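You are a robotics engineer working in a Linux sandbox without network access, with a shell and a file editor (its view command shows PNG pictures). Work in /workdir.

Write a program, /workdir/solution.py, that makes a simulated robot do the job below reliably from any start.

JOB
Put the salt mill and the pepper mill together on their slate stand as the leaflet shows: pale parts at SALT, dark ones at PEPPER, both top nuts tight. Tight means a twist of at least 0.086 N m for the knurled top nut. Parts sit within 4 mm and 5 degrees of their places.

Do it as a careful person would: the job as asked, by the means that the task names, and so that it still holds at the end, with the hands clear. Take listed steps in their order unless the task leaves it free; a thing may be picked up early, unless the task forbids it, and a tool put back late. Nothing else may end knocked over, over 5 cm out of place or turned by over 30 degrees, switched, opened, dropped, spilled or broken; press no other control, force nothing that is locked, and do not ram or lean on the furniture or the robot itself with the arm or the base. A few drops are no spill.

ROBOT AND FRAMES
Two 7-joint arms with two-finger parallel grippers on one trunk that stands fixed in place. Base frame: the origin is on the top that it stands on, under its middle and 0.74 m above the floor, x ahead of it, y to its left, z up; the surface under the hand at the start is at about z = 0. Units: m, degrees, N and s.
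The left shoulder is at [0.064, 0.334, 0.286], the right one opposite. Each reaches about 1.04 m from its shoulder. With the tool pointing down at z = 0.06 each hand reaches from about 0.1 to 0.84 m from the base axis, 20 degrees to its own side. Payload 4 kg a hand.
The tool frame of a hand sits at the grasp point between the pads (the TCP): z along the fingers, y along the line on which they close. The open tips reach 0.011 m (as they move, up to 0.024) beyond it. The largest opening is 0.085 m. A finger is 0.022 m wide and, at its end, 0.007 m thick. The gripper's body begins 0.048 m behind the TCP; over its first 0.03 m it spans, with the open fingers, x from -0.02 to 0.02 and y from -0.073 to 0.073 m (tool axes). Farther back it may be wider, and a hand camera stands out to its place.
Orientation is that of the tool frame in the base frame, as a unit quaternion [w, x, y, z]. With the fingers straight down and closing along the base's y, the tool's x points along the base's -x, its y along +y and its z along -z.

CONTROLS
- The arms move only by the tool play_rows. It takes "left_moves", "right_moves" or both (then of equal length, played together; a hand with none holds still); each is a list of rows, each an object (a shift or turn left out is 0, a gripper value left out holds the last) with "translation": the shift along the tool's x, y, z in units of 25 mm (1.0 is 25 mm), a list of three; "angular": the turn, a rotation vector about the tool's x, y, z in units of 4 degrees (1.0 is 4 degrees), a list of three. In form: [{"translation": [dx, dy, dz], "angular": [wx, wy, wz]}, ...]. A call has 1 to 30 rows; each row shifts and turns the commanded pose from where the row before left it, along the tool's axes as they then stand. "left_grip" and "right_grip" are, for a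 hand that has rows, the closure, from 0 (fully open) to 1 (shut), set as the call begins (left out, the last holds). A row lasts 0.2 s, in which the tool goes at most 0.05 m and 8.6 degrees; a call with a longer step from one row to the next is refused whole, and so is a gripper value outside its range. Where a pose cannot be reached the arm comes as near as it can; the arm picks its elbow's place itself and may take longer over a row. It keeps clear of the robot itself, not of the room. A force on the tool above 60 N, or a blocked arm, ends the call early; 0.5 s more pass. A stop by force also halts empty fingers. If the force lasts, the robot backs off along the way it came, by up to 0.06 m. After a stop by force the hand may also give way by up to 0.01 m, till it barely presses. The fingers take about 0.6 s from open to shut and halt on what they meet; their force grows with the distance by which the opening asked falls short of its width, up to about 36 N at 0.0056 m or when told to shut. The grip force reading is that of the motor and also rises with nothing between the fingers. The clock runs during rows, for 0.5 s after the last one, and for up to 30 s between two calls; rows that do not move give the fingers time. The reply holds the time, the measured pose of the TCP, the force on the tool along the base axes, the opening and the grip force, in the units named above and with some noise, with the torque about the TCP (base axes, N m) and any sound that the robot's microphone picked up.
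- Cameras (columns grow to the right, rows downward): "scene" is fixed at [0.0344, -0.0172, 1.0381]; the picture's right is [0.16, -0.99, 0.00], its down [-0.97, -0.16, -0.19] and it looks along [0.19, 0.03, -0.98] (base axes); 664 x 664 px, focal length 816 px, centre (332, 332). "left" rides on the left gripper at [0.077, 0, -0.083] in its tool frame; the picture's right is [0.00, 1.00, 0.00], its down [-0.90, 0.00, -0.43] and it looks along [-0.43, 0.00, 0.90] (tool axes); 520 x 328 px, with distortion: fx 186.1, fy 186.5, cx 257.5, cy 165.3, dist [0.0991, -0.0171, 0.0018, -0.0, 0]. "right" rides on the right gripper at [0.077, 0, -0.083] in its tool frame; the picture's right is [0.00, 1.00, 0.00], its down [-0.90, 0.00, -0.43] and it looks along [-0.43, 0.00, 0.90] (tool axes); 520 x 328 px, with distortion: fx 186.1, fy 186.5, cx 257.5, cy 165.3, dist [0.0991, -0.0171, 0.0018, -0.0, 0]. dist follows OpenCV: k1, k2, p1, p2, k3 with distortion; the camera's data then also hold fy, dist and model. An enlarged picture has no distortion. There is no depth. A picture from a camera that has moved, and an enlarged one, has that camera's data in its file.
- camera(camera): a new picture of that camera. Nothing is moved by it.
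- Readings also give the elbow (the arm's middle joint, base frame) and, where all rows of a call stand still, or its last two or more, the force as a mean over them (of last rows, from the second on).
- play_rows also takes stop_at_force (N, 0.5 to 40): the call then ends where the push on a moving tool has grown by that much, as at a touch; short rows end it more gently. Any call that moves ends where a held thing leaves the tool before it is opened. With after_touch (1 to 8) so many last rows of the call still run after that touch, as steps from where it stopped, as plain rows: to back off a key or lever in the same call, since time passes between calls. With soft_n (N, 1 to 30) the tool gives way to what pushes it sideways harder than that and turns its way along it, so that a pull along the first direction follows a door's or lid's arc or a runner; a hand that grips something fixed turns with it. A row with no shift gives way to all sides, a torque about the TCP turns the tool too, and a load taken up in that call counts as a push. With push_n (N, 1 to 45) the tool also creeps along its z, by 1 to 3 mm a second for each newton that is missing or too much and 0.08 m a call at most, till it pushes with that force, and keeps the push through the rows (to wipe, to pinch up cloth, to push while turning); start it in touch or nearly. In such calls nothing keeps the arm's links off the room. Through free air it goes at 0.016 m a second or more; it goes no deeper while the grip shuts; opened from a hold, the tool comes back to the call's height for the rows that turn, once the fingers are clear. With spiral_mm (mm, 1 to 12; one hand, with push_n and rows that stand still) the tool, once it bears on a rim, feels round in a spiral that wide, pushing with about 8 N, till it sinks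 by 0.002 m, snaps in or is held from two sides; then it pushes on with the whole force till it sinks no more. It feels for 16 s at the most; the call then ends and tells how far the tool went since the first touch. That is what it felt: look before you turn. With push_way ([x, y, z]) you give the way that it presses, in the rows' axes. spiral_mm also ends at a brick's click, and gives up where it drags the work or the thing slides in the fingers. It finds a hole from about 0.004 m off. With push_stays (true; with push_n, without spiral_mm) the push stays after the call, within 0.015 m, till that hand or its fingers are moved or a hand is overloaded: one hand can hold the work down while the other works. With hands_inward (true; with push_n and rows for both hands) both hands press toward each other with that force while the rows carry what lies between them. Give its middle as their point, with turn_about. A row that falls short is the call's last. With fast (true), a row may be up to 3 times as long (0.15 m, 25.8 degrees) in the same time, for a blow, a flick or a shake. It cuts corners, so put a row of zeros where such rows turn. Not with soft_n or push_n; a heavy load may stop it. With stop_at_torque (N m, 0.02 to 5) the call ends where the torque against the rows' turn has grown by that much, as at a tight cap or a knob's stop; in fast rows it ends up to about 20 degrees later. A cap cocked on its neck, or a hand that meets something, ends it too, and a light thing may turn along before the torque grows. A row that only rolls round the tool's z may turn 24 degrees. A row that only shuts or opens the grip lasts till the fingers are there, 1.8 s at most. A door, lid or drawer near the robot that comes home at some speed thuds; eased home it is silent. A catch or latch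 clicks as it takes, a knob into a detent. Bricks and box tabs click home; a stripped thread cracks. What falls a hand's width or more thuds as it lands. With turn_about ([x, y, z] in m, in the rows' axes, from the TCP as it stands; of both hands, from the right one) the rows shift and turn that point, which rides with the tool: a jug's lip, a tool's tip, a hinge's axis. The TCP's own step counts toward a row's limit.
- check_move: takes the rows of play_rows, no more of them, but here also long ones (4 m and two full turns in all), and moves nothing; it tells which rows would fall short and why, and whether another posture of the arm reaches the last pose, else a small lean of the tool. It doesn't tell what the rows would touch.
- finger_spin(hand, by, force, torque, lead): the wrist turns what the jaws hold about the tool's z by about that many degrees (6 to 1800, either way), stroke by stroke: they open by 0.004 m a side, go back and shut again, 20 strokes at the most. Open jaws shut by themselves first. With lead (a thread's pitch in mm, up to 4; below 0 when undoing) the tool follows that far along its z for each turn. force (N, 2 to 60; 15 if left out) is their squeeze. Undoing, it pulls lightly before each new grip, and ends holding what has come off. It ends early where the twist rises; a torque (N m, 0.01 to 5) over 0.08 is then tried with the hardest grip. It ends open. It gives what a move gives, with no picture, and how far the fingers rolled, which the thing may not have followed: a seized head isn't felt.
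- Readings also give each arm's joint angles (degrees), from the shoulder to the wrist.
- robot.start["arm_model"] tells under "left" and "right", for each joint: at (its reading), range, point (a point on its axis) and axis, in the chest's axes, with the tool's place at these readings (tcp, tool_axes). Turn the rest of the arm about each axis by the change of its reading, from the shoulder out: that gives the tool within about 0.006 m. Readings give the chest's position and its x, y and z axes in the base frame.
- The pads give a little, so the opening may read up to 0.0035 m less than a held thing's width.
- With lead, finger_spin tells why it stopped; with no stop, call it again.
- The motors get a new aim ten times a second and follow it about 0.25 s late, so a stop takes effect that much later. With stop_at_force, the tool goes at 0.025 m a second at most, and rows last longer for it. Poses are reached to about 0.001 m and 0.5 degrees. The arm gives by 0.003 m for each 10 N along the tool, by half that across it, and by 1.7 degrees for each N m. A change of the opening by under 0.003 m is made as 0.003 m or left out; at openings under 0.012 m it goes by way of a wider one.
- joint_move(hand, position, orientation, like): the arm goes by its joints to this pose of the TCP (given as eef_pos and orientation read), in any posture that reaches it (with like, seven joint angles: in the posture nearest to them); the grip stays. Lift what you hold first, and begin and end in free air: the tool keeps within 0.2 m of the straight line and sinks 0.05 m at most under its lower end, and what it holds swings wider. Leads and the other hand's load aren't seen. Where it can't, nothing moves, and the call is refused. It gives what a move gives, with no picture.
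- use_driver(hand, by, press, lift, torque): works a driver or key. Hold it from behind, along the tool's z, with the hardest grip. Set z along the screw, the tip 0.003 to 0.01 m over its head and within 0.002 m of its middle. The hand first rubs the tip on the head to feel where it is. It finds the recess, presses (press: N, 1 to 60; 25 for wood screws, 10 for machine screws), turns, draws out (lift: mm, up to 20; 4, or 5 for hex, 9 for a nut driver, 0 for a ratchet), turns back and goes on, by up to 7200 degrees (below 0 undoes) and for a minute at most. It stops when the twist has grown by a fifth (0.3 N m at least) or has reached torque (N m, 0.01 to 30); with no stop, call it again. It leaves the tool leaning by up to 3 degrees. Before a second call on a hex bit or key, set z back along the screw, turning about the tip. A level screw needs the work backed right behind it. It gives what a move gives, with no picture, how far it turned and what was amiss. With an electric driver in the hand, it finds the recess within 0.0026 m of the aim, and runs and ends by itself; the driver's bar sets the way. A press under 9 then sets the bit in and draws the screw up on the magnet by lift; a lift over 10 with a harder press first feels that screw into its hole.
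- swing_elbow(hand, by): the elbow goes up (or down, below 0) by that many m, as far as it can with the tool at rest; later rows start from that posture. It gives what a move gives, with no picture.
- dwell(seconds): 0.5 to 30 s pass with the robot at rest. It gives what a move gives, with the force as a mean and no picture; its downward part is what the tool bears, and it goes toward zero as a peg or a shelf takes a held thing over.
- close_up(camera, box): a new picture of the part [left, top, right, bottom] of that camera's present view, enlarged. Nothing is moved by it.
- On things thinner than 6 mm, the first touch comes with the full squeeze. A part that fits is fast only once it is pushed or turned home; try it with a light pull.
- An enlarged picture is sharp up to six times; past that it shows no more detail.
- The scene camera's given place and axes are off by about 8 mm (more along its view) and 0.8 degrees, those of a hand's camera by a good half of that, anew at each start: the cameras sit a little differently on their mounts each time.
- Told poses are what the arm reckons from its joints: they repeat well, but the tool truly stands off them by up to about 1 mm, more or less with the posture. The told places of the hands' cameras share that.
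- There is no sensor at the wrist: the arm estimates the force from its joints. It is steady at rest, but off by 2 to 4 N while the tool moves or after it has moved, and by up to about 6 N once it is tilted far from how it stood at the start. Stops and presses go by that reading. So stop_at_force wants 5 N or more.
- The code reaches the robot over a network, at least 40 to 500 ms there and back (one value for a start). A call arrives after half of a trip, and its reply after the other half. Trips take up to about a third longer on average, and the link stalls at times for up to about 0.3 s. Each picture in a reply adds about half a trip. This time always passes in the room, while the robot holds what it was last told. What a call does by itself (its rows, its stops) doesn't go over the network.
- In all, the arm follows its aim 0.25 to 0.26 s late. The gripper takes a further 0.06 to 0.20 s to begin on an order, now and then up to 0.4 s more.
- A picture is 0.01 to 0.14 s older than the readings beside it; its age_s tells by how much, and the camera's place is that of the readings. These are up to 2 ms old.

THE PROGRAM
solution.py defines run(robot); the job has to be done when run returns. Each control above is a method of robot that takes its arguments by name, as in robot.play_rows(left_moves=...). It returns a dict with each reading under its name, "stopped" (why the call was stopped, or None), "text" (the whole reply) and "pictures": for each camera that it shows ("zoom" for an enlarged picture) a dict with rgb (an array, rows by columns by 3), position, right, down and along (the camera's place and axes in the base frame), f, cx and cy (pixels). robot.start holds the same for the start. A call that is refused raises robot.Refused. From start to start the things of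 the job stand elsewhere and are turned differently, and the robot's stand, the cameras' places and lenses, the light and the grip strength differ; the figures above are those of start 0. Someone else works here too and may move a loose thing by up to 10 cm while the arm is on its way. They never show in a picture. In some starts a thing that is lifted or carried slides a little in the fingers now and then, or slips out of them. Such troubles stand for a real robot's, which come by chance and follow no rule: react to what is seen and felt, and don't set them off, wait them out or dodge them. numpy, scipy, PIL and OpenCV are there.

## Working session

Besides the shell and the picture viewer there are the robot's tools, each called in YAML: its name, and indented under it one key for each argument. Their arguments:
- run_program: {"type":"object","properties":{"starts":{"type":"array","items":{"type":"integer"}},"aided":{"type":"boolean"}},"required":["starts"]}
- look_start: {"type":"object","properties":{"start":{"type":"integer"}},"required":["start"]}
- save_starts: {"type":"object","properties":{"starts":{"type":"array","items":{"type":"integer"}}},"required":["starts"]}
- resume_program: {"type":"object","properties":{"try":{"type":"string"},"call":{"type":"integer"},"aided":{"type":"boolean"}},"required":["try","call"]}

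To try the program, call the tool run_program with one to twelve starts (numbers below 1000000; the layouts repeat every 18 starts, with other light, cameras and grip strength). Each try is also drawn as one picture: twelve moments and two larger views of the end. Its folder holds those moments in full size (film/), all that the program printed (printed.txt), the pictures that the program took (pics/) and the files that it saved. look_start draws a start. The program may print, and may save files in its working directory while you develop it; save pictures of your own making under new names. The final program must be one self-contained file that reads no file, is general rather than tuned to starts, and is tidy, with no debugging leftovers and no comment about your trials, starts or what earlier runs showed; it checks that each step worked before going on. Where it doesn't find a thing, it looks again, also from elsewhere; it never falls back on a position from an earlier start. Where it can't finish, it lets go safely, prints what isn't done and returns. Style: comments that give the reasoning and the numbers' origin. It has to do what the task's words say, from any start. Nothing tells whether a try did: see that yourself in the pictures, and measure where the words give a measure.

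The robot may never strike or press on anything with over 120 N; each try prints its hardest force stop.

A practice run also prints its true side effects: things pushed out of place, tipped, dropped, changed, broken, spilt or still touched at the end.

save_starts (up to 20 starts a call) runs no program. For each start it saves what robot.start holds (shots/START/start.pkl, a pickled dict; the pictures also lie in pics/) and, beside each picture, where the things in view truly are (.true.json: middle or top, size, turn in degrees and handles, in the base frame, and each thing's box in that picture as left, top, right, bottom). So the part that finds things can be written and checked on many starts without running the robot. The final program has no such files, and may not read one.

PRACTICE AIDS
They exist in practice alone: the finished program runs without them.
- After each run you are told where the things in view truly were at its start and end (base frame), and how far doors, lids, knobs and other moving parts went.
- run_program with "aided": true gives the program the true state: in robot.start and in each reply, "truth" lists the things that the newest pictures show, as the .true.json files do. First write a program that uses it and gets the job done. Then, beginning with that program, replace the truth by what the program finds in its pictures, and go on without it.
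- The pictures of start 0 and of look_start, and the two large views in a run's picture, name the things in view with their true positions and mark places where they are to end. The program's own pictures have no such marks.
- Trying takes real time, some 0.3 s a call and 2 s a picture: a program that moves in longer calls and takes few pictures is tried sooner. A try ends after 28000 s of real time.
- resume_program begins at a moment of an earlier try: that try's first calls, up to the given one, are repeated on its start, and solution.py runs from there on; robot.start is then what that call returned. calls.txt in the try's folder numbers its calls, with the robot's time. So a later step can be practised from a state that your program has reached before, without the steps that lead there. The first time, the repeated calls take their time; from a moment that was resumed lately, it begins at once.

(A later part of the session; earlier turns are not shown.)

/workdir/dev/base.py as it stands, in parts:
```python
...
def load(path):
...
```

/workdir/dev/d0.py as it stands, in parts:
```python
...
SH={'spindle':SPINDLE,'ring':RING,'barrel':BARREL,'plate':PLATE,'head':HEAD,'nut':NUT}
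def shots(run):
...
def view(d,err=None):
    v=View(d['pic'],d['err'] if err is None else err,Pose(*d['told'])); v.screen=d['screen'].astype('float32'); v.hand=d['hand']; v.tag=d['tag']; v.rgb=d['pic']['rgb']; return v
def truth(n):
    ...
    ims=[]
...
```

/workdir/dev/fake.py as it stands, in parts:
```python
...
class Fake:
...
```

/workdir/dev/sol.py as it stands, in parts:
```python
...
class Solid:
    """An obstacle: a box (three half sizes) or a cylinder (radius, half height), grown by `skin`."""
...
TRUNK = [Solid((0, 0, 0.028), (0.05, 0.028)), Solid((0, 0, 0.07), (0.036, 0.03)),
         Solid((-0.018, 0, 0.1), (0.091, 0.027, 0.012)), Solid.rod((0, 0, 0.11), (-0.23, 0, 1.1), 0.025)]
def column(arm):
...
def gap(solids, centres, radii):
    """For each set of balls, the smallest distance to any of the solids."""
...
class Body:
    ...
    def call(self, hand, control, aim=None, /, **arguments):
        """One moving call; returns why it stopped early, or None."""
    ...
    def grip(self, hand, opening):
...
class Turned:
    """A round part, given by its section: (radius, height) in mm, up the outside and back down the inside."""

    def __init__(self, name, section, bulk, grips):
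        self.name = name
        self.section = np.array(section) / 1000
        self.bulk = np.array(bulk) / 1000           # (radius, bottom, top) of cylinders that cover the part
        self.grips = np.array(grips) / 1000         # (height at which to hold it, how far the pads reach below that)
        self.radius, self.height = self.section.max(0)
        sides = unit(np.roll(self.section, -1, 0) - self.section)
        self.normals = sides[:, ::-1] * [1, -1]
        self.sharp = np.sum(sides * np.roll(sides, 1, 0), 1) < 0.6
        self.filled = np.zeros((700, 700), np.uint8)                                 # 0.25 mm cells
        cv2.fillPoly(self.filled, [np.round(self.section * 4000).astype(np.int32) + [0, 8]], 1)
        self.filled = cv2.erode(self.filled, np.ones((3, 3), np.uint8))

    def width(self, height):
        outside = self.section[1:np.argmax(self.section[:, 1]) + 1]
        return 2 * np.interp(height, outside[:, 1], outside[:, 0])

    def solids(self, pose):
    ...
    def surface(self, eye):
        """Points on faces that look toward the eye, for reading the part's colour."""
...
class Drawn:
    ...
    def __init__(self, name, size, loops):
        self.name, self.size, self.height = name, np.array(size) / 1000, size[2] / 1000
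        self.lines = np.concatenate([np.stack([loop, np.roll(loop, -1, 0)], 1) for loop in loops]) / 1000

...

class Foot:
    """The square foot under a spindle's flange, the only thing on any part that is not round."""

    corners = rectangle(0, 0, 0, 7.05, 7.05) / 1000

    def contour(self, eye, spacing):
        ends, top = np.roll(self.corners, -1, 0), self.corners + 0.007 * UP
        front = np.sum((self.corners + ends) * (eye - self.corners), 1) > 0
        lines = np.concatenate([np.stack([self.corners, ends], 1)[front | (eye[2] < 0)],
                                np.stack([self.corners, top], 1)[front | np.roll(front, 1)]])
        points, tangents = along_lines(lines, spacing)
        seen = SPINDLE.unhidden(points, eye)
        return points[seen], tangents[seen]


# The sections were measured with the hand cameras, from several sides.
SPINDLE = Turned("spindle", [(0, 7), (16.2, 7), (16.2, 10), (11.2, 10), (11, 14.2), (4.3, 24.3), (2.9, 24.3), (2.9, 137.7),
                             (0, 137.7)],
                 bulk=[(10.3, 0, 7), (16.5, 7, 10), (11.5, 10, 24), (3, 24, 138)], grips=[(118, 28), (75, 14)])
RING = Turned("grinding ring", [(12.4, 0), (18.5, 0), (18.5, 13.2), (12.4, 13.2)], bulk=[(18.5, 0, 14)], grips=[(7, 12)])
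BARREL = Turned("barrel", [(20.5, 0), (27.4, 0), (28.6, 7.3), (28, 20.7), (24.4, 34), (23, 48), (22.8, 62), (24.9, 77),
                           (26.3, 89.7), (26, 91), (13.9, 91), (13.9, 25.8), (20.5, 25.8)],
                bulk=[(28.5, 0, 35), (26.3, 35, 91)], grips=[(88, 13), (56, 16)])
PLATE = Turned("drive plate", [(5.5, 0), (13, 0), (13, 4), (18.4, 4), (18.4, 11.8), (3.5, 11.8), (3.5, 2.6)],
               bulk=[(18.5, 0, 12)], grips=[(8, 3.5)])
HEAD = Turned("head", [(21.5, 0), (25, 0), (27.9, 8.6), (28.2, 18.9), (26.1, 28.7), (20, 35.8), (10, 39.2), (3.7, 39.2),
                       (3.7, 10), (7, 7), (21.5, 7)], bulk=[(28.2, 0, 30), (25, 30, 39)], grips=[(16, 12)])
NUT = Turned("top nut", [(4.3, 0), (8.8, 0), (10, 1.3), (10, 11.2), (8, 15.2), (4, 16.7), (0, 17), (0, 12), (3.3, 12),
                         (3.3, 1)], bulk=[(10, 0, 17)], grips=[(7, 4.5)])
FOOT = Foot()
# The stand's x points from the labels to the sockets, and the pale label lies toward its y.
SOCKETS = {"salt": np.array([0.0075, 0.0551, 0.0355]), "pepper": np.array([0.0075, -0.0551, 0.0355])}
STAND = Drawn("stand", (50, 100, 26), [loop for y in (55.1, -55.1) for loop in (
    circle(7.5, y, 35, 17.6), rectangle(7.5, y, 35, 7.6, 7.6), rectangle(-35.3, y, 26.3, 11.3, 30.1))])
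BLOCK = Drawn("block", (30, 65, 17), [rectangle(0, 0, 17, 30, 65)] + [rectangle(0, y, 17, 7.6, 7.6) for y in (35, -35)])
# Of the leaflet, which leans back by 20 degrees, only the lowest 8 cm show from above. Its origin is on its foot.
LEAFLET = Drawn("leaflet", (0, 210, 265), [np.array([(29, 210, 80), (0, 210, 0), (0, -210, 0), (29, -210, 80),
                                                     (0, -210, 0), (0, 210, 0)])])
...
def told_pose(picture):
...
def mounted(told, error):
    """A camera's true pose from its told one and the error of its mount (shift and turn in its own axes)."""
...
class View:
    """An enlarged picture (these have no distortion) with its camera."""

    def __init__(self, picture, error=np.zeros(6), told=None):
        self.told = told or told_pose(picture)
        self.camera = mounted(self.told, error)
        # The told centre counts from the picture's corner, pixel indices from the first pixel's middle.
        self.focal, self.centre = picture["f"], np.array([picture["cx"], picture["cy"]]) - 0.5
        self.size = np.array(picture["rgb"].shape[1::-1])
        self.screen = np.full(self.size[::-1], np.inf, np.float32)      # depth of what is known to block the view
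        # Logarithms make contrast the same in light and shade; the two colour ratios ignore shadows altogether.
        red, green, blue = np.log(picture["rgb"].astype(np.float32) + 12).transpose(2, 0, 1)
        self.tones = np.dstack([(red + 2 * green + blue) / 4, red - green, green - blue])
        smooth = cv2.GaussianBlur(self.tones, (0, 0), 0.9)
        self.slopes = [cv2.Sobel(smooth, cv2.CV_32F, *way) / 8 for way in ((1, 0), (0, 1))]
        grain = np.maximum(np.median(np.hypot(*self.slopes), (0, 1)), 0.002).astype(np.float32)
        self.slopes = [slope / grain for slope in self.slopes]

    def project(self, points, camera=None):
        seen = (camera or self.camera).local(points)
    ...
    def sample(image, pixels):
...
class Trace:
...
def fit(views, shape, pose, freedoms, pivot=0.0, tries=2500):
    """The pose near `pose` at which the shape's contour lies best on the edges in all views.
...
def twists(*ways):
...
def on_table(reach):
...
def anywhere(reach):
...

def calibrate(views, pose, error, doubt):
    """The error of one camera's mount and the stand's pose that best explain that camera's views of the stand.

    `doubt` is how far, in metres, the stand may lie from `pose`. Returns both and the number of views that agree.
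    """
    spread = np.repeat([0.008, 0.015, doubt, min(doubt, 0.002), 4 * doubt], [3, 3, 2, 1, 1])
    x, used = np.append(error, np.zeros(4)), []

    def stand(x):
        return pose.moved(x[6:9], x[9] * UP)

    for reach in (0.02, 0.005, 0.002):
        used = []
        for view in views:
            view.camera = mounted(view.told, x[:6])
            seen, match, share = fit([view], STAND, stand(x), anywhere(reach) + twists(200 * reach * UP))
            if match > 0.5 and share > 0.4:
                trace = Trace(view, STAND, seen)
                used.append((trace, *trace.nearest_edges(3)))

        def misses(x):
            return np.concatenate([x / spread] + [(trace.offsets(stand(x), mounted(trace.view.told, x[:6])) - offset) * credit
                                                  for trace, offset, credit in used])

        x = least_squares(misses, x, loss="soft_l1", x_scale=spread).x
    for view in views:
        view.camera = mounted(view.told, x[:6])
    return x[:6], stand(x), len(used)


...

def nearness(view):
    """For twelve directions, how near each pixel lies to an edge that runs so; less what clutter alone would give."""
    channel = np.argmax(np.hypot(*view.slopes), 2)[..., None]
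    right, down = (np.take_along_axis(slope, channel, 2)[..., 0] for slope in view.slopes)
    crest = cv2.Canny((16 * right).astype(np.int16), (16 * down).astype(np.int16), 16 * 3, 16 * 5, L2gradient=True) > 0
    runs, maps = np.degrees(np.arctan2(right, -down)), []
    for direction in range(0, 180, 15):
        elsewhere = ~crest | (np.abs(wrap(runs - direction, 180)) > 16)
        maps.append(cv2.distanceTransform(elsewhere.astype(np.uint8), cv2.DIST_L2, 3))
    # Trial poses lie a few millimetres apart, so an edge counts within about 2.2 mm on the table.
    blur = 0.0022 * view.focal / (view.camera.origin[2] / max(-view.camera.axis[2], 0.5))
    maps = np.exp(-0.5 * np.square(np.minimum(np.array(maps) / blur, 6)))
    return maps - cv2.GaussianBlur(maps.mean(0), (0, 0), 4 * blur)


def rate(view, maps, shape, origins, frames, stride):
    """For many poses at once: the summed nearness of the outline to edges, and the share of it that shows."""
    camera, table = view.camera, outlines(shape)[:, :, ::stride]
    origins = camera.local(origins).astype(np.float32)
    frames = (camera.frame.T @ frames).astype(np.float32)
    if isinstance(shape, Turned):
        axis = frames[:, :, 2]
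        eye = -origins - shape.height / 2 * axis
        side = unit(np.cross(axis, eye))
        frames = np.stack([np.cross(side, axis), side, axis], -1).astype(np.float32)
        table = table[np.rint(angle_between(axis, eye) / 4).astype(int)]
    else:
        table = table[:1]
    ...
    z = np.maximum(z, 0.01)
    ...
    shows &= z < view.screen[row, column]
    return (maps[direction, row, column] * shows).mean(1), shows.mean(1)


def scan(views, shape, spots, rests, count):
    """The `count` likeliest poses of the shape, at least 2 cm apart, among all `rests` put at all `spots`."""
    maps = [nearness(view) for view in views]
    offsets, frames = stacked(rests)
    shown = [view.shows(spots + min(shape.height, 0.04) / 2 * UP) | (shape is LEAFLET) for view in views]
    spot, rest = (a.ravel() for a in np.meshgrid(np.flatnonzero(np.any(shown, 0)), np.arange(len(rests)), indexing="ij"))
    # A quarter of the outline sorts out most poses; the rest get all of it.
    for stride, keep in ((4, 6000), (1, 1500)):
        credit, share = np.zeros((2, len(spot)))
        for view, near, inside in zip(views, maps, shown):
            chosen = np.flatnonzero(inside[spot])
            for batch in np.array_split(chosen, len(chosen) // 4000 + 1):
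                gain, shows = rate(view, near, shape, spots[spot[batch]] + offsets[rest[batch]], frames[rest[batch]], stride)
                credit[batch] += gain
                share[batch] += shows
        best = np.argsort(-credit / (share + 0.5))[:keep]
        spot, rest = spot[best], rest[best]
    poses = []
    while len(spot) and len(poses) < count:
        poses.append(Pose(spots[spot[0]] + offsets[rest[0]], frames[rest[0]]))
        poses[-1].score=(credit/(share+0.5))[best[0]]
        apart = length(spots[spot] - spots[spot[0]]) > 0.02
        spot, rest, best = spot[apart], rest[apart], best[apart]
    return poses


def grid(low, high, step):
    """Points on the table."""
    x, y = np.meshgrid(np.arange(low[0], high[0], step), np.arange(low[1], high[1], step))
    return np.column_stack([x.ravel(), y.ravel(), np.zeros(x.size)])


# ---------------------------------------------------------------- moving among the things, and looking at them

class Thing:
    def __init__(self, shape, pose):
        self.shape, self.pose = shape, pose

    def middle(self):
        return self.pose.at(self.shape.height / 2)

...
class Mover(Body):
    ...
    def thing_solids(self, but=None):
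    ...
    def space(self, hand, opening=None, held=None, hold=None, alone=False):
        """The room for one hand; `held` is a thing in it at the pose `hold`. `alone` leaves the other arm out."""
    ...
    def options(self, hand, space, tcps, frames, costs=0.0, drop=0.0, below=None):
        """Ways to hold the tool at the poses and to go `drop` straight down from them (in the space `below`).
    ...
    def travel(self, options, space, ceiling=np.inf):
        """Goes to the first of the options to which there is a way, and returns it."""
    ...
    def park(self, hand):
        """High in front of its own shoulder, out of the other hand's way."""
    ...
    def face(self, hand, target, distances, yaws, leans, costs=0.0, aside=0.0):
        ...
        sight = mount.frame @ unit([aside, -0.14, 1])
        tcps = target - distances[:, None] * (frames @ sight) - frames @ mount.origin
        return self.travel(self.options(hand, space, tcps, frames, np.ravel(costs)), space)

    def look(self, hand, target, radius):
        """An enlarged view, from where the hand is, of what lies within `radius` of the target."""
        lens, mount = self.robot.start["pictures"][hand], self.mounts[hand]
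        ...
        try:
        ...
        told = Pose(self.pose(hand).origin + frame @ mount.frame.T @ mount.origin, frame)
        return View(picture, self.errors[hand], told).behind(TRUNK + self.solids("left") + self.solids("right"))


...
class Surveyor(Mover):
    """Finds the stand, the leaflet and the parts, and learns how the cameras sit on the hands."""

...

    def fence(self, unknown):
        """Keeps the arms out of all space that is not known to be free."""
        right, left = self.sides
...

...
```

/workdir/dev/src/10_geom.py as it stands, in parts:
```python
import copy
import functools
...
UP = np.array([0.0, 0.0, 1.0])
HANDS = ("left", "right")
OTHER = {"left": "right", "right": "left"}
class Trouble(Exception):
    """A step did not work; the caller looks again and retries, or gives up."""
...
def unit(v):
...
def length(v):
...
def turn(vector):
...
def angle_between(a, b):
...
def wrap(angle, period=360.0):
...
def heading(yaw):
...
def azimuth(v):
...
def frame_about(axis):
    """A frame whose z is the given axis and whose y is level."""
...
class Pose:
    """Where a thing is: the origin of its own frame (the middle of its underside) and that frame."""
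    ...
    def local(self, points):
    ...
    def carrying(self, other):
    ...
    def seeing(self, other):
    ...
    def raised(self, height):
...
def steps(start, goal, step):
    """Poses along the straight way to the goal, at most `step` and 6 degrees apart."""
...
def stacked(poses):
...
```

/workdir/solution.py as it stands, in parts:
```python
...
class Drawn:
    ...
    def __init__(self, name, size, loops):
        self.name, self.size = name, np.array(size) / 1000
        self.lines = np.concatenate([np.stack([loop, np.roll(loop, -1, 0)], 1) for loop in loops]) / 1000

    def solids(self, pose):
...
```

```bash
cd /workdir/dev; python3 - <<'E'
import re
p='src/50_shapes.py'; s=open(p).read()
a=s.index('    def __init__(self, name, section, bulk, grips):'); b=s.index('        self.radius, self.height = self.section.max(0)')
s=s[:a]+'''    def __init__(self, name, section, bulk, grips, seat, tilts):
        self.name = name
        self.section = np.array(section) / 1000
        self.bulk = np.array(bulk) / 1000           # (radius, bottom, top) of cylinders that cover the part
        self.grips = np.array(grips) / 1000         # bands to hold it by: (from, to, lowest height for the pads)
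        self.seat = seat / 1000                     # height of its underside over the table in the finished mill
        self.tilts = np.linspace(0, *tilts)         # the tilts at which it is looked for: (largest, how many)
'''+s[b:]
s=s.replace('''    def width(self, height):
        outside = self.section[1:np.argmax(self.section[:, 1]) + 1]
        return 2 * np.interp(height, outside[:, 1], outside[:, 0])
''','''    def width(self, grip):
        outside = self.section[1:np.argmax(self.section[:, 1]) + 1]
        return 2 * np.interp(np.linspace(grip[0], grip[1], 9), outside[:, 1], outside[:, 0]).max()

    def lowest(self, pose):
        """Height of the part's lowest point. The spindle's foot, which is not in its section, counts as 17 mm wide."""
        return pose.origin[2] + (np.vstack([self.section, (0.0085, 0)]) @ [-length(pose.axis[:2]), pose.axis[2]]).min()

    def resting(self, tilt, yaw=0.0):
        """The pose in which it lies on the table with its middle over the origin and its top toward `yaw`."""
        frame = turn(np.radians(yaw) * UP) @ turn([0, np.radians(tilt), 0])
        pose = Pose(-self.height / 2 * frame[:, 2], frame)
        return pose.raised(-self.lowest(pose))
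''')
s=s.replace('''        self.name, self.size, self.height = name, np.array(size) / 1000, size[2] / 1000
''','''        self.name, self.size = name, np.array(size) / 1000
        self.radius, self.height = self.size[1:]
''')
a=s.index('class Foot:'); b=s.index('# The sections were measured')
s=s[:a]+s[b:]
a=s.index('SPINDLE = Turned'); b=s.index("# The stand's x points")
s=s[:a]+'''SPINDLE = Turned("spindle", [(0, 7), (16.2, 7), (16.2, 10), (11.2, 10), (11, 14.2), (4.3, 24.3), (2.9, 24.3), (2.9, 137.7),
                             (0, 137.7)],
                 bulk=[(10.3, 0, 7), (16.5, 7, 10), (11.5, 10, 24), (3, 24, 138)], grips=[(92, 128, 90), (57, 93, 55)],
                 seat=28.5, tilts=(96, 17))
RING = Turned("grinding ring", [(12.4, 0), (18.5, 0), (18.5, 13.2), (12.4, 13.2)],
              bulk=[(18.5, 0, 14)], grips=[(0.5, 13, -5)], seat=38.5, tilts=(90, 7))
BARREL = Turned("barrel", [(20.5, 0), (27.4, 0), (28.6, 7.3), (28, 20.7), (24.4, 34), (23, 48), (22.8, 62), (24.9, 77),
                           (26.3, 89.7), (26, 91), (13.9, 91), (13.9, 25.8), (20.5, 25.8)],
                bulk=[(28.5, 0, 35), (26.3, 35, 91)], grips=[(84, 91, 75), (44, 70, 40)], seat=26, tilts=(180, 19))
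PLATE = Turned("drive plate", [(5.5, 0), (13, 0), (13, 4), (18.4, 4), (18.4, 11.8), (3.5, 11.8), (3.5, 2.6)],
               bulk=[(18.5, 0, 12)], grips=[(4, 11.8, 4.8)], seat=113, tilts=(180, 13))
HEAD = Turned("head", [(21.5, 0), (25, 0), (27.9, 8.6), (28.2, 18.9), (26.1, 28.7), (20, 35.8), (10, 39.2), (3.7, 39.2),
                       (3.7, 10), (7, 7), (21.5, 7)],
              bulk=[(28.2, 0, 30), (25, 30, 39)], grips=[(9, 21, 4)], seat=117.5, tilts=(180, 13))
NUT = Turned("top nut", [(4.3, 0), (8.8, 0), (10, 1.3), (10, 11.2), (8, 15.2), (4, 16.7), (0, 17), (0, 12), (3.3, 12),
                         (3.3, 1)], bulk=[(10, 0, 17)], grips=[(1.3, 11.2, 2.5)], seat=157.5, tilts=(180, 7))
PARTS = (SPINDLE, RING, BARREL, PLATE, HEAD, NUT)        # in the leaflet's order
SHADED = (RING, BARREL, HEAD)                            # these come as a pale and a dark one
TIP = SPINDLE.seat + SPINDLE.height
'''+s[b:]
s=s.replace('''SOCKETS = {"salt": np.array([0.0075, 0.0551, 0.0355]), "pepper": np.array([0.0075, -0.0551, 0.0355])}''','''SOCKETS = {"salt": np.array([0.0075, 0.0551, 0]), "pepper": np.array([0.0075, -0.0551, 0])}''')
s=s.replace("# The stand's x points from the labels to the sockets, and the pale label lies toward its y.","# The stand's x points from the labels to the sockets, and the label SALT lies toward its y.")
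open(p,'w').write(s)

p='src/60_vision.py'; s=open(p).read()
s=s.replace('''        self.slopes = [slope / grain for slope in self.slopes]
''','''        self.slopes = [slope / grain for slope in self.slopes]
        self.edges = {}                                                 # filled by `edge_maps`, shared with copies
''')
s=s.replace('''def calibrate(views''','''def tipped(pose, angle):
    return twists(angle * pose.frame[:, 0], angle * pose.frame[:, 1])


def shade(views, shape, pose):
    """The logarithm of how much brighter the part is than the table round it."""
    shades = []
    for view in views:
        spots = (pose.place(shape.surface(pose.local(view.camera.origin))),
                 pose.origin * [1, 1, 0] + (shape.radius + 0.025) * heading(np.arange(0, 360, 10.0)))
        pixels = [view.project(points[view.shows(points)]) for points in spots]
        if min(map(len, pixels)) > 10:
            part, table = (np.median(view.sample(view.tones, spot[None])[..., 0]) for spot in pixels)
            shades.append(part - table)
    return np.median(shades) if shades else 0.0


def foot_scores(view, pose):
    """How well each turn from 0 to 89 degrees of the spindle's square foot explains a view of it from the side.

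    Three upright edges show: both sides, and the nearest corner with its two bevel lines. The faces between are plain.
    """
    eye = pose.local(view.camera.origin)
    toward = unit(eye * [1, 1, 0])
    side, across = np.cross(UP, toward), np.arange(-140, 141) / 1e4
    band = across[:, None] * side + np.linspace(0.002, 0.005, 9)[:, None, None] * UP
    profile = view.sample(view.tones, view.project(pose.place(band))).mean(0)
    slope = length(np.gradient(cv2.GaussianBlur(profile, (1, 13), 0, sigmaY=2), axis=0))
    credit = slope / (slope + 0.01)
    # The foot is 14 mm square with 0.6 mm bevels: eight corners, 9.4 mm from its middle.
    corners = 0.0094 * heading(np.arange(90.0)[:, None] + (np.arange(45, 360, 90)[:, None] + [-2.6, 2.6]).ravel())
    at = corners @ side / (1 - corners @ toward / length(eye))
    edges = np.column_stack([at.min(1), np.take_along_axis(at, np.argsort(corners @ toward, 1)[:, -2:], 1), at.max(1)])
    faces = edges[:, :1] + np.linspace(0, 1, 60) * (edges[:, 3:] - edges[:, :1])
    plain = np.abs(faces[:, :, None] - edges[:, None]).min(2) > 0.001
    offsets = np.arange(-15, 16)[:, None, None] / 1e4
    scores = np.interp(edges + offsets, across, credit).mean(2) - (np.interp(faces + offsets, across, credit) * plain).max(2) / 2
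    return (scores - 0.1 * np.square(offsets[..., 0] / 0.0015)).max(0)


def calibrate(views''')
open(p,'w').write(s)

p='src/65_scan.py'; s=open(p).read()
a=s.index('def nearness(view):'); b=s.index('def rate(')
s=s[:a]+'''def edge_maps(view):
    """The view's edges, and for twelve directions how near each pixel lies to an edge that runs so."""
    if not view.edges:
        channel = np.argmax(np.hypot(*view.slopes), 2)[..., None]
        right, down = (np.take_along_axis(slope, channel, 2)[..., 0] for slope in view.slopes)
        crest = cv2.Canny((16 * right).astype(np.int16), (16 * down).astype(np.int16), 16 * 3, 16 * 5, L2gradient=True) > 0
        runs = np.degrees(np.arctan2(right, -down))
        apart = np.array([distance_to(crest & (np.abs(wrap(runs - way, 180)) < 16)) for way in range(0, 180, 15)])
        # Trial poses lie 3 mm apart, so an edge counts within about 2 mm. What clutter alone gives is taken off.
        blur = 0.0021 * view.focal / view.distance
        near = np.exp(-0.5 * np.square(np.minimum(apart / blur, 6)))
        view.edges.update(crest=crest, near=near - cv2.GaussianBlur(near.mean(0), (0, 0), 4 * blur))
    return view.edges


def distance_to(mask):
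    return cv2.distanceTransform((~mask).astype(np.uint8), cv2.DIST_L2, 3)


'''+s[b:]
s=s.replace("def rate(view, maps, shape,","def rate(view, shape,").replace("(maps[direction, row, column] * shows)",'(edge_maps(view)["near"][direction, row, column] * shows)')
a=s.index('def scan('); b=s.index('def grid(')
s=s[:a]+'''def scan(views, shape, spots, rests, count):
    """The likeliest poses, 2 cm apart at least, among all `rests` put at all `spots`; as pairs of score and pose."""
    middles, inside, busy = spots + rests[0].at(min(shape.height / 2, shape.radius)), [], 0
    for view in views:
        pixels, depth = view.project(middles), view.camera.local(middles)[:, 2]
        reach, nearest = shape.radius * view.focal / np.maximum(depth, 0.05), np.clip(pixels, 0, view.size - 1).astype(int)
        inside.append(length(pixels - nearest) < reach)
        # Bare table need not be searched: a thing has edges within its radius in most views that could show it.
        gaps = distance_to(edge_maps(view)["crest"] & np.isinf(view.screen))[nearest[:, 1], nearest[:, 0]]
        busy = busy + view.shows(middles) * ((gaps < reach + 3) - 0.4)
    spot, rest = (a.ravel() for a in np.meshgrid(np.flatnonzero(busy > 0), np.arange(len(rests)), indexing="ij"))
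    offsets, frames = stacked(rests)
    # A quarter of the outline sorts out most poses; the rest get all of it.
    for stride, keep in ((4, 3000), (1, 1000)):
        credit, share = np.zeros((2, len(spot)))
        for view, within in zip(views, inside):
            chosen = np.flatnonzero(within[spot])
            for batch in np.array_split(chosen, len(chosen) // 4000 + 1):
                gain, shows = rate(view, shape, spots[spot[batch]] + offsets[rest[batch]], frames[rest[batch]], stride)
                credit[batch] += gain
                share[batch] += shows
        scores = credit / (share + 0.5)
        best = np.argsort(-scores)[:keep]
        spot, rest, scores = spot[best], rest[best], scores[best]
    found = []
    while len(spot) and len(found) < count:
        found.append((scores[0], Pose(spots[spot[0]] + offsets[rest[0]], frames[rest[0]])))
        apart = length(spots[spot] - spots[spot[0]]) > 0.02
        spot, rest, scores = spot[apart], rest[apart], scores[apart]
    return found


def best_first(pairs):
    return sorted(pairs, key=lambda pair: -pair[0])


def likely_poses(views, shape, spots, tilts, count):
    """A part's likeliest poses at these spots and tilts, fitted to the views; as pairs of match and pose."""
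    step, found = shape.tilts[1], []
    for tilt in tilts:
        yaws = np.linspace(0, 360, int(360 / step * np.sin(np.radians(tilt))) + 1, endpoint=False)
        found += scan(views, shape, spots, [shape.resting(tilt, yaw) for yaw in yaws], count)
    fitted = [fit(views, shape, pose, anywhere(0.004) + tipped(pose, 0.7 * step), shape.height / 2)
              for _, pose in best_first(found)[:count if len(tilts) == 1 else 4 * count + 3]]
    return best_first((match * min(1, share / 0.5), pose) for pose, match, share in fitted)


'''+s[b:]
open(p,'w').write(s)
s=open('src/60_vision.py').read()
s=s.replace("def __init__(self, picture, error=np.zeros(6), told=None):\n        self.told = told or told_pose(picture)\n        self.camera = mounted(self.told, error)\n",
"def __init__(self, picture, told, error, target):\n        self.told, self.camera = told, mounted(told, error)\n        self.distance = max(self.camera.local(target)[2], 0.05)\n")
open('src/60_vision.py','w').write(s)
s=open('src/70_mover.py').read()
s=s.replace("View(picture, self.errors[hand], told)","View(picture, told, self.errors[hand], target)")
s=s.replace('''    def __init__(self, shape, pose):
        self.shape, self.pose = shape, pose
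''','''    def __init__(self, shape, pose, shade=0.0):
        self.shape, self.pose, self.shade = shape, pose, shade
        self.mill = None                # for a part: the mill in which it is seated
''')
s=s.replace('''        tcps = target - distances[:, None] * (frames @ sight) - frames @ mount.origin
        return self.travel(self.options(hand, space, tcps, frames, np.ravel(costs)), space)
''','''        tcps = target - distances[:, None] * (frames @ sight) - frames @ mount.origin
        rays = target - np.arange(0.045, 0.17, 0.01)[:, None] * (frames @ sight)[:, None]
        hidden = gap(TRUNK + self.thing_solids() + space.column, rays, 0.012) < 0
        return self.travel(self.options(hand, space, tcps, frames, np.ravel(costs) + 150 * hidden), space)
''')
open('src/70_mover.py','w').write(s)
s=open('d0.py').read()
s=s.replace("View(d['pic'],d['err'] if err is None else err,Pose(*d['told']))","View(d['pic'],Pose(*d['told']),d['err'] if err is None else err,d['target'])")
open('d0.py','w').write(s)
E
cat > src/80_survey.py <<'E'
# ---------------------------------------------------------------- finding the things

# Share of a contour that must have an edge under it. A thing that is there gives 0.55 to 0.95, clutter up to 0.45.
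MATCH = 0.5


def box(low, high):
    low, high = np.array(low, float), np.array(high, float)
    return Solid((low + high) / 2, (high - low) / 2)


def spun(yaws):
    return [Pose(np.zeros(3)).spun(yaw) for yaw in yaws]


class Surveyor(Mover):
    """Finds the stand, the leaflet and the parts, and learns how the cameras sit on the hands."""

    def __init__(self, robot):
        super().__init__(robot)
        self.stand = self.block = self.leaflet = self.sides = None
        self.stands = {}            # the stand's pose as each arm reckons it; they differ by about a millimetre
        self.strays = []            # places where something only looked like a part, with that part's shape
        self.rounds = 0

    def parts(self, shape=None):
        return [thing for thing in self.things if thing.shape in (PARTS if shape is None else [shape])]

    def loose(self, shape=None):
        return [part for part in self.parts(shape) if part.mill is None]

    def screened(self, views, but=None):
        solids = [solid for part in self.parts() if part is not but for solid in part.solids()]
        return [view.behind(solids) for view in views]

    def fence(self, unknown=False):
        """Keeps the arms out of all space that is not known to be free."""
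        right, left = self.sides or (-0.3, 0.3)
        # Beside the parts there may be low things of other jobs; further out and ahead, walls.
        self.bounds = [box((-1, left, -1), (2, 2, 0.04)), box((-1, -2, -1), (2, right, 0.04)), box((0.66, -2, -1), (2, 2, 2)),
                       box((-1, max(0.46, left + 0.015), -1), (2, 2, 2)), box((-1, -2, -1), (2, min(-0.51, right - 0.05), 2))]
        if unknown:
            self.bounds.append(box((-1, -2, -1), (2, 2, 0.16)))         # no loose part is taller
        if self.leaflet is None:
            self.bounds.append(box((0.45, -2, -1), (2, 2, 0.3)))
        else:
            # A slab behind its leaning face, 5 cm too wide on either side; more leaflets may stand in line with it.
            face = self.leaflet.pose.carrying(Pose(np.zeros(3), turn([0, np.radians(20), 0])))
            self.bounds += [Solid(face.place([0.05, 0, 0.142]), (0.05, 0.26, 0.142), face.frame),
                            box((face.origin[0] - 0.02, -2, -1), (2, right - 0.04, 0.3))]

    def overview(self):
        """Views from above that cover the table in front of the robot, from other sides and wider at each call."""
        views = {hand: [] for hand in HANDS}
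        yaws, leans, distances = (a.ravel() for a in np.meshgrid(np.arange(0, 360, 30.0), [-12, 0, 15], [0.39, 0.45]))
        for hand, side in zip(HANDS, (1, -1)):
            self.park(OTHER[hand])
            for x, y in ((0.43, 0.3), (0.24, 0.3), (0.05, 0.3), (0.05, 0.1), (0.24, 0.1), (0.43, 0.1)):
                target = np.array([x, side * y, 0.02])
                costs = np.abs(wrap(yaws - azimuth(target) - 135 * self.rounds)) / 1.5 + np.abs(leans + 5) + 600 * distances
                with contextlib.suppress(NoWay):
                    self.face(hand, target, distances, yaws, leans, costs)
                    views[hand].append(self.look(hand, target, 0.19 if self.rounds else 0.16))
        self.rounds += 1
        return views

    def views_of(self, target, radius):
        """Close views of a place from three sides, by the hand that is at work or else by the nearer one."""
        yaws, leans, distances = (a.ravel() for a in np.meshgrid(np.arange(0, 360, 20.0), [-10, 8, 25], [0.2, 0.25, 0.32]))
        views = []
        for hand in sorted(HANDS, key=lambda hand: length(self.arms[hand].shoulder - target) + 0.2 * (hand in self.parked)):
            costs = 2.5 * (25 - leans) + 800 * distances
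            with contextlib.suppress(NoWay):
                while len(views) < 3:
                    self.park(OTHER[hand])
                    yaw = yaws[self.face(hand, target, distances, yaws, leans, costs).index]
                    costs = costs + 4 * np.maximum(0, 75 - np.abs(wrap(yaws - yaw)))
                    views.append(self.look(hand, target, radius))
        return views

    def survey(self):
        """Looks the whole table over, and brings what is known of it up to date."""
        for hand in HANDS:
            self.park(hand)
        self.fence(unknown=True)
        try:
            tiles = self.overview()
            views = tiles["left"] + tiles["right"]
            moved = self.stand is None or not self.still_there(views, self.stand)
            if moved:
                self.find_stand(views)
                for hand in HANDS[::-1]:
                    tiles[hand, "stand"] = self.learn_camera(hand, [], [(180, 0, 0.33, 0.6), (90, -10, 0.33, -0.6),
                                                                        (0, -30, 0.33, 0.6), (-90, 10, 0.34, -0.6)], 0.02)
                    for view in tiles[hand]:
                        view.camera = mounted(view.told, self.errors[hand])
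                    views += tiles[hand, "stand"]
            self.find_fixtures(views)
            self.find_standing_parts(views)
        finally:
            self.fence()
        self.find_other_parts(views)
        for hand in HANDS if moved else ():
            self.learn_camera(hand, tiles[hand, "stand"], [(-135, 20, 0.22, 0), (135, 25, 0.22, 0), (45, -25, 0.2, 0),
                                                           (-45, 0, 0.2, 0)], 0.004)

    def still_there(self, views, thing):
        pose, match, share = fit(self.screened(views, thing), thing.shape, thing.pose, on_table(0.003))
        note("still", thing.shape.name, match, share)
        return share < 0.3 or match > 0.4

    def find_stand(self, views):
        spots, found = grid((0.1, -0.3), (0.5, 0.3), 0.005), []
        # One view at a time, since the cameras' errors, not yet known, set the views a centimetre apart.
        for view in views:
            for _, pose in scan([view], STAND, spots, spun(range(0, 360, 4)), 1):
                pose, match, share = fit([view], STAND, pose, anywhere(0.01) + twists(4 * UP))
                found.append((match * share, Pose(pose.origin * [1, 1, 0], pose.frame)))
        if not found or best_first(found)[0][0] < 0.4:
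            raise Trouble("the stand was not found")
        if self.stand is None:
            self.stand = Thing(STAND, best_first(found)[0][1])
            self.things.append(self.stand)
        self.place_stand(best_first(found)[0][1])

    def place_stand(self, pose):
        for part in self.parts():
            if part.mill:
                part.pose = pose.carrying(self.stand.pose.seeing(part.pose))
        self.stand.pose = pose

    def learn_camera(self, hand, views, poses, doubt):
        """Adds views of the stand from (yaw, lean, distance, sideways slope), and calibrates the camera on them all."""
        views, target = list(views), self.stand.pose.at(0.03)
        yaws, leans = np.meshgrid([0, 15, -15, 30, -30], [0, 12, -12, 25])
        self.park(OTHER[hand])
        for yaw, lean, distance, aside in poses:
            with contextlib.suppress(NoWay):
                self.face(hand, target, distance, yaw + yaws, lean + leans, 2 * np.abs(yaws) + 3 * np.abs(leans), aside)
                views.append(self.look(hand, target, 0.075))
        error, pose, count = calibrate(self.screened(views), self.stand.pose, self.errors[hand], doubt)
        note("camera", hand, count, len(views), error[:3] * 1e3, np.degrees(error[3:]), pose.origin * 1e3)
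        if count < 3:
            raise Trouble("too few views of the stand agree")
        self.errors[hand], self.stands[hand] = error, pose
        self.place_stand(Pose(pose.origin * [1, 1, 0], pose.frame))
        for view in views:
            view.camera = mounted(view.told, error)
        return views

    def find_fixtures(self, views):
        """The leaflet and the spindle block, which the hands must keep off."""
        for name, shape, spots, yaws in (("leaflet", LEAFLET, grid((0.35, -0.3), (0.7, 0.3), 0.006), np.arange(-24, 25, 1.5)),
                                         ("block", BLOCK, grid((0.05, -0.35), (0.55, 0.35), 0.005), range(0, 180, 5))):
            thing = getattr(self, name)
            if thing is None or not self.still_there(views, thing):
                for _, pose in scan(views, shape, spots, spun(yaws), 1):
                    pose, match, _ = fit(views, shape, pose, on_table(0.006) + twists(3 * UP))
                    note(name, pose.origin * 1e3, azimuth(pose.frame[:, 0]), match)
                    if match > MATCH:
                        setattr(self, name, Thing(shape, pose))
        self.things = [thing for thing in (self.stand, self.block) if thing] + self.parts()

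    def spots(self, shape, reach):
        """Where a part of that shape could be, within `reach` to either side of the stand: heights of its support."""
        spots = grid((-0.1, self.stand.pose.origin[1] - reach), (0.66, self.stand.pose.origin[1] + reach), 0.003)
        free = gap(TRUNK[:1] + [solid for arm in self.arms.values() for solid in column(arm)], spots[:, None], 0.0) > 0
        for slab in filter(None, (self.stand, self.block)):
            spots[(np.abs(slab.pose.local(spots)) < slab.shape.size)[:, :2].all(1), 2] = slab.shape.height
        if self.leaflet:
            behind, aside, _ = self.leaflet.pose.local(spots).T
            free &= (behind < 0) | (np.abs(aside) > LEAFLET.radius)
        for part in self.loose():
            free &= length((spots - part.middle())[:, :2]) > min(part.shape.radius, 0.02) + 0.004
        shafts = []
        for mill, socket in SOCKETS.items():
            foot = self.stand.pose.place(socket)
            free &= length((spots - foot)[:, :2]) > 0.02
            if sum(part.mill == mill for part in self.parts()) == PARTS.index(shape):
                shafts += [foot + height * UP for height in np.arange(shape.seat, 0.04 if shape is SPINDLE else TIP, 0.003)]
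        return np.vstack([spots[free], *shafts])

    def add_part(self, views, shape, pose):
        part = Thing(shape, levelled(shape, pose), shade(views, shape, pose))
        self.things.append(part)
        right, left = self.sides or self.stand.pose.origin[1] + np.array([-0.25, 0.25])
        self.sides = min(right, part.middle()[1] - 0.06), max(left, part.middle()[1] + 0.06)

    def find_standing_parts(self, views):
        """Forgets the parts that have gone from their places, and adds those that plainly stand on the table."""
        for part in [part for part in self.loose() if not self.still_there(views, part)]:
            self.things.remove(part)
        # Large parts come first, since their rims and holes could pass for the small ones.
        for shape in (BARREL, HEAD, SPINDLE, RING, PLATE, NUT) if self.rounds == 1 else ():
            clear, spots = self.screened(views), self.spots(shape, 0.345)
            for match, pose in likely_poses(clear, shape, spots[spots[:, 2] == 0], [0], 2):
                note("found", shape.name, pose.origin * 1e3, angle_between(pose.axis, UP), match, shade(clear, shape, pose))
                if match > MATCH:
                    self.add_part(clear, shape, shape.resting(0).moved(pose.at(shape.height / 2) * [1, 1, 0]))

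    def find_other_parts(self, views):
        """Parts that have been moved or have fallen may lie any way, so each likely place is looked at closely."""
        for shape in (BARREL, HEAD, SPINDLE, RING, PLATE, NUT):
            if len(self.parts(shape)) == 2:
                continue
            spots = self.spots(shape, 0.6)
            for place in [place for stray, place in self.strays if stray is shape]:
                spots = spots[length((spots - place)[:, :2]) > 0.012]
            likely = likely_poses(self.screened(views), shape, spots, shape.tilts, 3)
            # Of two that look alike, the one nearer the stand is likelier to belong to this job.
            likely = best_first((match - 0.4 * abs(pose.origin[1] - self.stand.pose.origin[1]), pose) for match, pose in likely)
            tried = []
            for match, pose in likely:
                middle = pose.at(shape.height / 2)
                if len(self.parts(shape)) < 2 and len(tried) < 4 and all(length(middle - place) > 0.025 for place in tried):
                    note("likely", shape.name, middle * 1e3, angle_between(pose.axis, UP), match)
                    tried.append(middle)
                    if not self.inspect(shape, pose):
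                        self.strays.append((shape, middle))
            self.fence()

    def inspect(self, shape, pose):
        """Looks closely at where a part is thought to be; if one is there, in whatever pose, it is added to the things."""
        middle, guess = pose.at(shape.height / 2), Thing(shape, pose)
        self.things.append(guess)
        try:
            views = self.screened(self.views_of(middle, max(shape.radius, shape.height / 2) + 0.02), guess)
        finally:
            self.things.remove(guess)
        spots = self.spots(shape, 0.6)
        likely = likely_poses(views, shape, spots[length((spots - middle)[:, :2]) < 0.02], shape.tilts, 1)
        expected, match, _ = fit(views, shape, pose, anywhere(0.004) + tipped(pose, 4), shape.height / 2)
        note("inspect", shape.name, (expected.origin - pose.origin) * 1e3, match,
             [(round(angle_between(p.axis, UP)), round(float(m), 2)) for m, p in likely[:5]])
        match, pose = best_first(likely + [(match + 0.02, expected)])[0]
        if match > MATCH:
            self.add_part(views, shape, pose)
        return match > MATCH


def levelled(shape, pose):
    """The same place in a frame whose y is level; a part that stands within 2 degrees of upright counts as upright."""
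    axis = pose.axis if angle_between(pose.axis, UP) > 2 else UP
    if shape is RING and axis[2] < 0:           # it is the same either way up
        axis = -axis
    return Pose(pose.at(shape.height / 2) - shape.height / 2 * axis, frame_about(axis))


E
sed -i 's/^import copy$/import contextlib\nimport copy/' src/10_geom.py
cat > build.py <<'E'
"build.py: final file; build.py - : only sol.py; build.py a.py b.py: dev build with note() calls"
import sys,glob,ast
src=''.join(open(f).read() for f in sorted(glob.glob('/workdir/dev/src/*.py')))
NOTE='''
def note(*a):
    print(*[np.round(x,2).tolist() if isinstance(x,(np.ndarray,np.floating,float)) else x for x in a])
'''
open('/workdir/dev/sol.py','w').write(src+NOTE)
if len(sys.argv)<2:
    L=src.split('\n')
    for n in ast.walk(ast.parse(src)):
        if isinstance(n,ast.Expr) and isinstance(n.value,ast.Call) and getattr(n.value.func,'id','')=='note':
            for i in range(n.lineno-1,n.end_lineno): L[i]=None
    src='\n'.join(l for l in L if l is not None); compile(src,'s','exec')
else: src+=NOTE+'\n'+''.join(open('/workdir/dev/'+f).read()+'\n' for f in sys.argv[1:] if f!='-')
if sys.argv[1:2]!=['-']: open('/workdir/solution.py','w').write(src.rstrip()+'\n')
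E
python3 build.py -; cat > d6.py <<'E'
"survey on recorded views"
from d0 import *
from fake import Fake
import time,sys
cal=pickle.load(open('cal.pkl','rb'))
for n in map(int,sys.argv[1:]):
    S=shots(f'016_start{n}'); V=[view(d,cal[n,d['hand']][0]) for d in S if d['tag']!='near']; T=truth(n); print('START',n)
    s=Surveyor(Fake(n)); s.rounds=1; t=time.time()
    s.find_stand(V[:12]); s.place_stand(Pose(cal[n,'left'][2]*[1,1,0],cal[n,'left'][3])); t1=time.time(); s.find_fixtures(V); t2=time.time(); s.find_standing_parts(V); t3=time.time()
    s.inspect=lambda *a:False
    s.find_other_parts(V); print(np.diff([t,t1,t2,t3,time.time()]),s.sides)
    for p in s.parts():
        t=min(T,key=lambda t:length(t['centre']-p.middle()))
        if SH[t['name'].split()[-1]] is not p.shape or length(t['centre']-p.middle())>0.003: print('WRONG',p.shape.name,t['name'],p.middle())
E
export OMP_NUM_THREADS=1 OPENBLAS_NUM_THREADS=1; python3 d6.py 0 > /tmp/a 2>&1 & python3 d6.py 14 > /tmp/b 2>&1; wait; cat /tmp/a /tmp/b
```

```text
START 0
leaflet [474.89, 38.12, 0.0] 2.29 0.64
block [367.83, -8.03, 0.0] 171.11 0.57
found barrel [234.59, 260.19, 2.16] 0.28 0.86 0.5799999833106995
found barrel [201.56, -243.33, -0.81] 1.9 0.63 -0.23000000417232513
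found head [405.76, -205.57, 0.66] 0.36 0.97 0.5699999928474426
found head [373.56, 216.62, -1.04] 4.04 0.65 -0.2800000011920929
found spindle [51.09, 107.98, 2.79] 0.09 0.7 0.18000000715255737
found spindle [316.4, -243.58, 3.27] 1.69 0.37 -0.019999999552965164
found grinding ring [315.37, -238.48, 0.48] 0.81 0.85 0.6399999856948853
found grinding ring [97.58, 2.89, 1.72] 3.7 0.64 -0.3700000047683716
found drive plate [262.42, 163.38, 2.06] 2.63 0.73 0.5199999809265137
found drive plate [323.28, -160.3, -0.18] 0.47 0.73 0.41999998688697815
found top nut [156.98, -177.51, 0.32] 8.28 0.67 0.09000000357627869
found top nut [274.14, -11.58, -0.65] 16.31 0.64 -0.009999999776482582
likely spindle [463.61, -28.06, 50.01] 57.72 0.53
likely spindle [97.94, 514.17, 34.6] 72.24 0.44
likely spindle [614.06, 258.46, 10.25] 96.49 0.38
likely spindle [67.73, 123.55, 67.58] 23.22 0.38
[  6.95   7.94   8.65 196.54] (np.float64(-0.30182593797838897), np.float64(0.3199622454368716))
START 14
leaflet [530.24, 10.37, 0.0] -0.13 0.81
block [372.48, 10.23, 0.0] 0.01 0.84
found barrel [410.68, 154.32, 0.46] 0.31 0.88 0.5
found barrel [474.11, 58.95, -1.02] 0.58 0.7 -0.18000000715255737
found head [245.36, -189.85, 1.14] 0.62 0.88 0.550000011920929
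found head [136.75, 176.91, -0.02] 3.95 0.63 -0.27000001072883606
found spindle [339.33, -104.82, 0.78] 0.05 0.69 0.07000000029802322
found spindle [87.99, 53.38, 2.86] 3.36 0.38 -0.5099999904632568
found grinding ring [356.85, -223.35, 0.81] 0.45 0.84 0.6600000262260437
found grinding ring [86.0, 52.42, 0.67] 0.43 0.77 -0.5199999809265137
found drive plate [437.14, -153.26, -0.25] 2.29 0.82 0.5
found drive plate [216.09, 196.76, 0.2] 2.12 0.72 0.5699999928474426
found top nut [291.34, 172.35, 0.01] 1.35 0.73 0.09000000357627869
found top nut [432.99, -11.1, -1.03] 9.76 0.72 0.07999999821186066
likely spindle [518.49, -107.5, 45.32] 59.83 0.63
likely spindle [353.35, -116.15, 65.25] 18.1 0.42
likely spindle [411.38, 78.43, 17.07] 89.39 0.33
likely spindle [103.43, 67.53, 70.91] 21.61 0.31
[  6.16   6.91   8.36 206.36] (np.float64(-0.28335180831840306), np.float64(0.26065125554860197))
```

```bash
cd /workdir/dev; python3 - <<'E'
p='src/50_shapes.py'; s=open(p).read()
s=s.replace("grips, seat, tilts):","grips, seat, tilt=180):").replace("        self.tilts = np.linspace(0, *tilts)         # the tilts at which it is looked for: (largest, how many)\n","        self.tilt = tilt                            # the largest tilt at which it needs to be looked for\n")
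s=s.replace("tilts=(96, 17)","tilt=96").replace("tilts=(90, 7)","tilt=90").replace(", tilts=(180, 19)","").replace(", tilts=(180, 13)","").replace(", tilts=(180, 7)","")
s=s.replace("        self.radius, self.height = self.section.max(0)\n","        self.radius, self.height = self.section.max(0)\n        self.extent = max(self.radius, self.height / 2)\n")
open(p,'w').write(s)
p='src/60_vision.py'; s=open(p).read()
s=s.replace("self.edges = {}                                                 # filled by `edge_maps`, shared with copies","self.maps = {}                  # kept by `edge_maps`, and shared with the view's copies")
open(p,'w').write(s)
p='src/65_scan.py'; s=open(p).read()
a=s.index('def edge_maps(view):'); b=s.index('def distance_to(')
s=s[:a]+'''def edge_maps(view, step):
    """The view's edges, and for twelve directions how near each pixel lies to an edge that runs so."""
    if view.maps.get("step") != step:
        channel = np.argmax(np.hypot(*view.slopes), 2)[..., None]
        right, down = (np.take_along_axis(slope, channel, 2)[..., 0] for slope in view.slopes)
        crest = cv2.Canny((16 * right).astype(np.int16), (16 * down).astype(np.int16), 16 * 3, 16 * 5, L2gradient=True) > 0
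        runs = np.degrees(np.arctan2(right, -down))
        apart = np.array([distance_to(crest & (np.abs(wrap(runs - way, 180)) < 16)) for way in range(0, 180, 15)])
        # Trial poses lie `step` apart, so an edge counts from nearly that far. What clutter alone gives is taken off.
        blur = float(0.6 * step * view.focal / view.distance)
        near = np.exp(-0.5 * np.square(np.minimum(apart / blur, 6)))
        view.maps.update(step=step, edges=(crest, near - cv2.GaussianBlur(near.mean(0), (0, 0), 4 * blur)))
    return view.maps["edges"]


'''+s[b:]
s=s.replace("def rate(view, shape,","def rate(view, near, shape,").replace('edge_maps(view)["near"][direction','near[direction')
s=s.replace("def scan(views, shape, spots, rests, count):","def scan(views, shape, spots, step, rests, count):")
s=s.replace('''    for view in views:
        pixels, depth''','''    maps = [edge_maps(view, step) for view in views]
    for view, (crest, _) in zip(views, maps):
        pixels, depth''').replace('edge_maps(view)["crest"]','crest')
s=s.replace("for view, within in zip(views, inside):","for view, (_, near), within in zip(views, maps, inside):")
s=s.replace("gain, shows = rate(view, shape, spots[spot[batch]] + offsets[rest[batch]], frames[rest[batch]], stride)","origins = spots[spot[batch]] + offsets[rest[batch]]\n                gain, shows = rate(view, near, shape, origins, frames[rest[batch]], stride)")
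a=s.index('def likely_poses('); b=s.index('def grid(')
s=s[:a]+'''def likely_poses(views, shape, spots, step, count):
    """A part's likeliest poses at these spots, lying any way, fitted to the views; as pairs of match and pose."""
    # Turning by this angle moves its ends by about two steps.
    angle, found = min(30, np.degrees(2.3 * step / shape.extent)), []
    for tilt in np.linspace(0, shape.tilt, 2 * int(shape.tilt / angle / 2 + 0.8) + 1):
        yaws = np.linspace(0, 360, int(360 / angle * np.sin(np.radians(tilt))) + 1, endpoint=False)
        found += scan(views, shape, spots, step, [shape.resting(tilt, yaw) for yaw in yaws], count)
    fitted = [fit(views, shape, pose, anywhere(1.2 * step) + tipped(pose, 0.7 * angle), shape.height / 2)
              for _, pose in best_first(found)[:4 * count + 3]]
    return best_first((match * min(1, share / 0.5), pose) for pose, match, share in fitted)


'''+s[b:]
open(p,'w').write(s)
p='src/80_survey.py'; s=open(p).read()
s=s.replace("scan([view], STAND, spots, spun(","scan([view], STAND, spots, 0.005, spun(")
s=s.replace("grid((0.35, -0.3), (0.7, 0.3), 0.006)","grid((0.35, -0.3), (0.7, 0.3), 0.005)").replace("scan(views, shape, spots, spun(yaws), 1)","scan(views, shape, spots, 0.005, spun(yaws), 1)")
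s=s.replace("def spots(self, shape, reach):","def spots(self, shape, reach, step):")
s=s.replace("""        spots = grid((-0.1, self.stand.pose.origin[1] - reach), (0.66, self.stand.pose.origin[1] + reach), 0.003)
""","""        spots = grid((-0.06, self.stand.pose.origin[1] - reach), (0.66, self.stand.pose.origin[1] + reach), step)
""").replace("else TIP, 0.003)]","else TIP, step)]")
a=s.index("            clear, spots = self.screened(views), self.spots(shape, 0.345)"); b=s.index("    def find_other_parts")
s=s[:a]+'''            clear, spots = self.screened(views), self.spots(shape, 0.345, 0.003)
            for _, pose in scan(clear, shape, spots[spots[:, 2] == 0], 0.003, spun([0]), 2):
                pose, match, _ = fit(clear, shape, pose, on_table(0.004))
                note("found", shape.name, pose.origin * 1e3, match)
                if match > MATCH:
                    self.add_part(clear, shape, pose)

'''+s[b:]
s=s.replace("""            spots = self.spots(shape, 0.6)
            for place""","""            step = np.clip(shape.extent / 4, 0.004, 0.006)
            spots = self.spots(shape, 0.55, step)
            for place""").replace("shape, spots, shape.tilts, 3)","shape, spots, step, 3)")
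s=s.replace("        spots = self.spots(shape, 0.6)\n","        spots = self.spots(shape, 0.55, 0.003)\n").replace("< 0.02], shape.tilts, 1)","< 0.018], 0.003, 1)")
s=s.replace("max(shape.radius, shape.height / 2) + 0.02","shape.extent + 0.02")
open(p,'w').write(s)
s=open('build.py').read().replace("np.round(x,2).tolist()","np.round(np.asarray(x,float),2).tolist()"); open('build.py','w').write(s)
E
python3 build.py -; export OMP_NUM_THREADS=1 OPENBLAS_NUM_THREADS=1; python3 d6.py 0 > /tmp/a 2>&1 & python3 d6.py 14 > /tmp/b 2>&1; wait; cat /tmp/a /tmp/b | grep -v found
```

```text
START 0
leaflet [474.89, 38.03, 0.0] 2.29 0.64
block [367.83, -8.03, 0.0] 171.11 0.57
likely spindle [463.63, -28.05, 50.09] 57.78 0.53
likely spindle [330.37, -250.96, 64.58] 22.19 0.34
likely spindle [414.18, 54.29, 17.81] 89.53 0.3
likely spindle [365.06, -436.27, 65.56] 24.13 0.26
[ 7.44 10.13 10.44 21.13] (np.float64(-0.30061486573083473), np.float64(0.31967052342610336))
START 14
leaflet [530.24, 10.52, 0.0] -0.13 0.81
block [372.48, 10.23, 0.0] 0.01 0.84
likely spindle [518.34, -107.53, 45.54] 59.38 0.63
likely spindle [340.09, -112.38, 69.78] 7.42 0.53
likely spindle [379.11, -234.89, 62.64] 27.99 0.29
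likely spindle [339.3, -44.66, 16.16] 89.73 0.28
[ 7.48 10.88 10.98 23.77] (np.float64(-0.2832202875941092), np.float64(0.26065125554860197))
```

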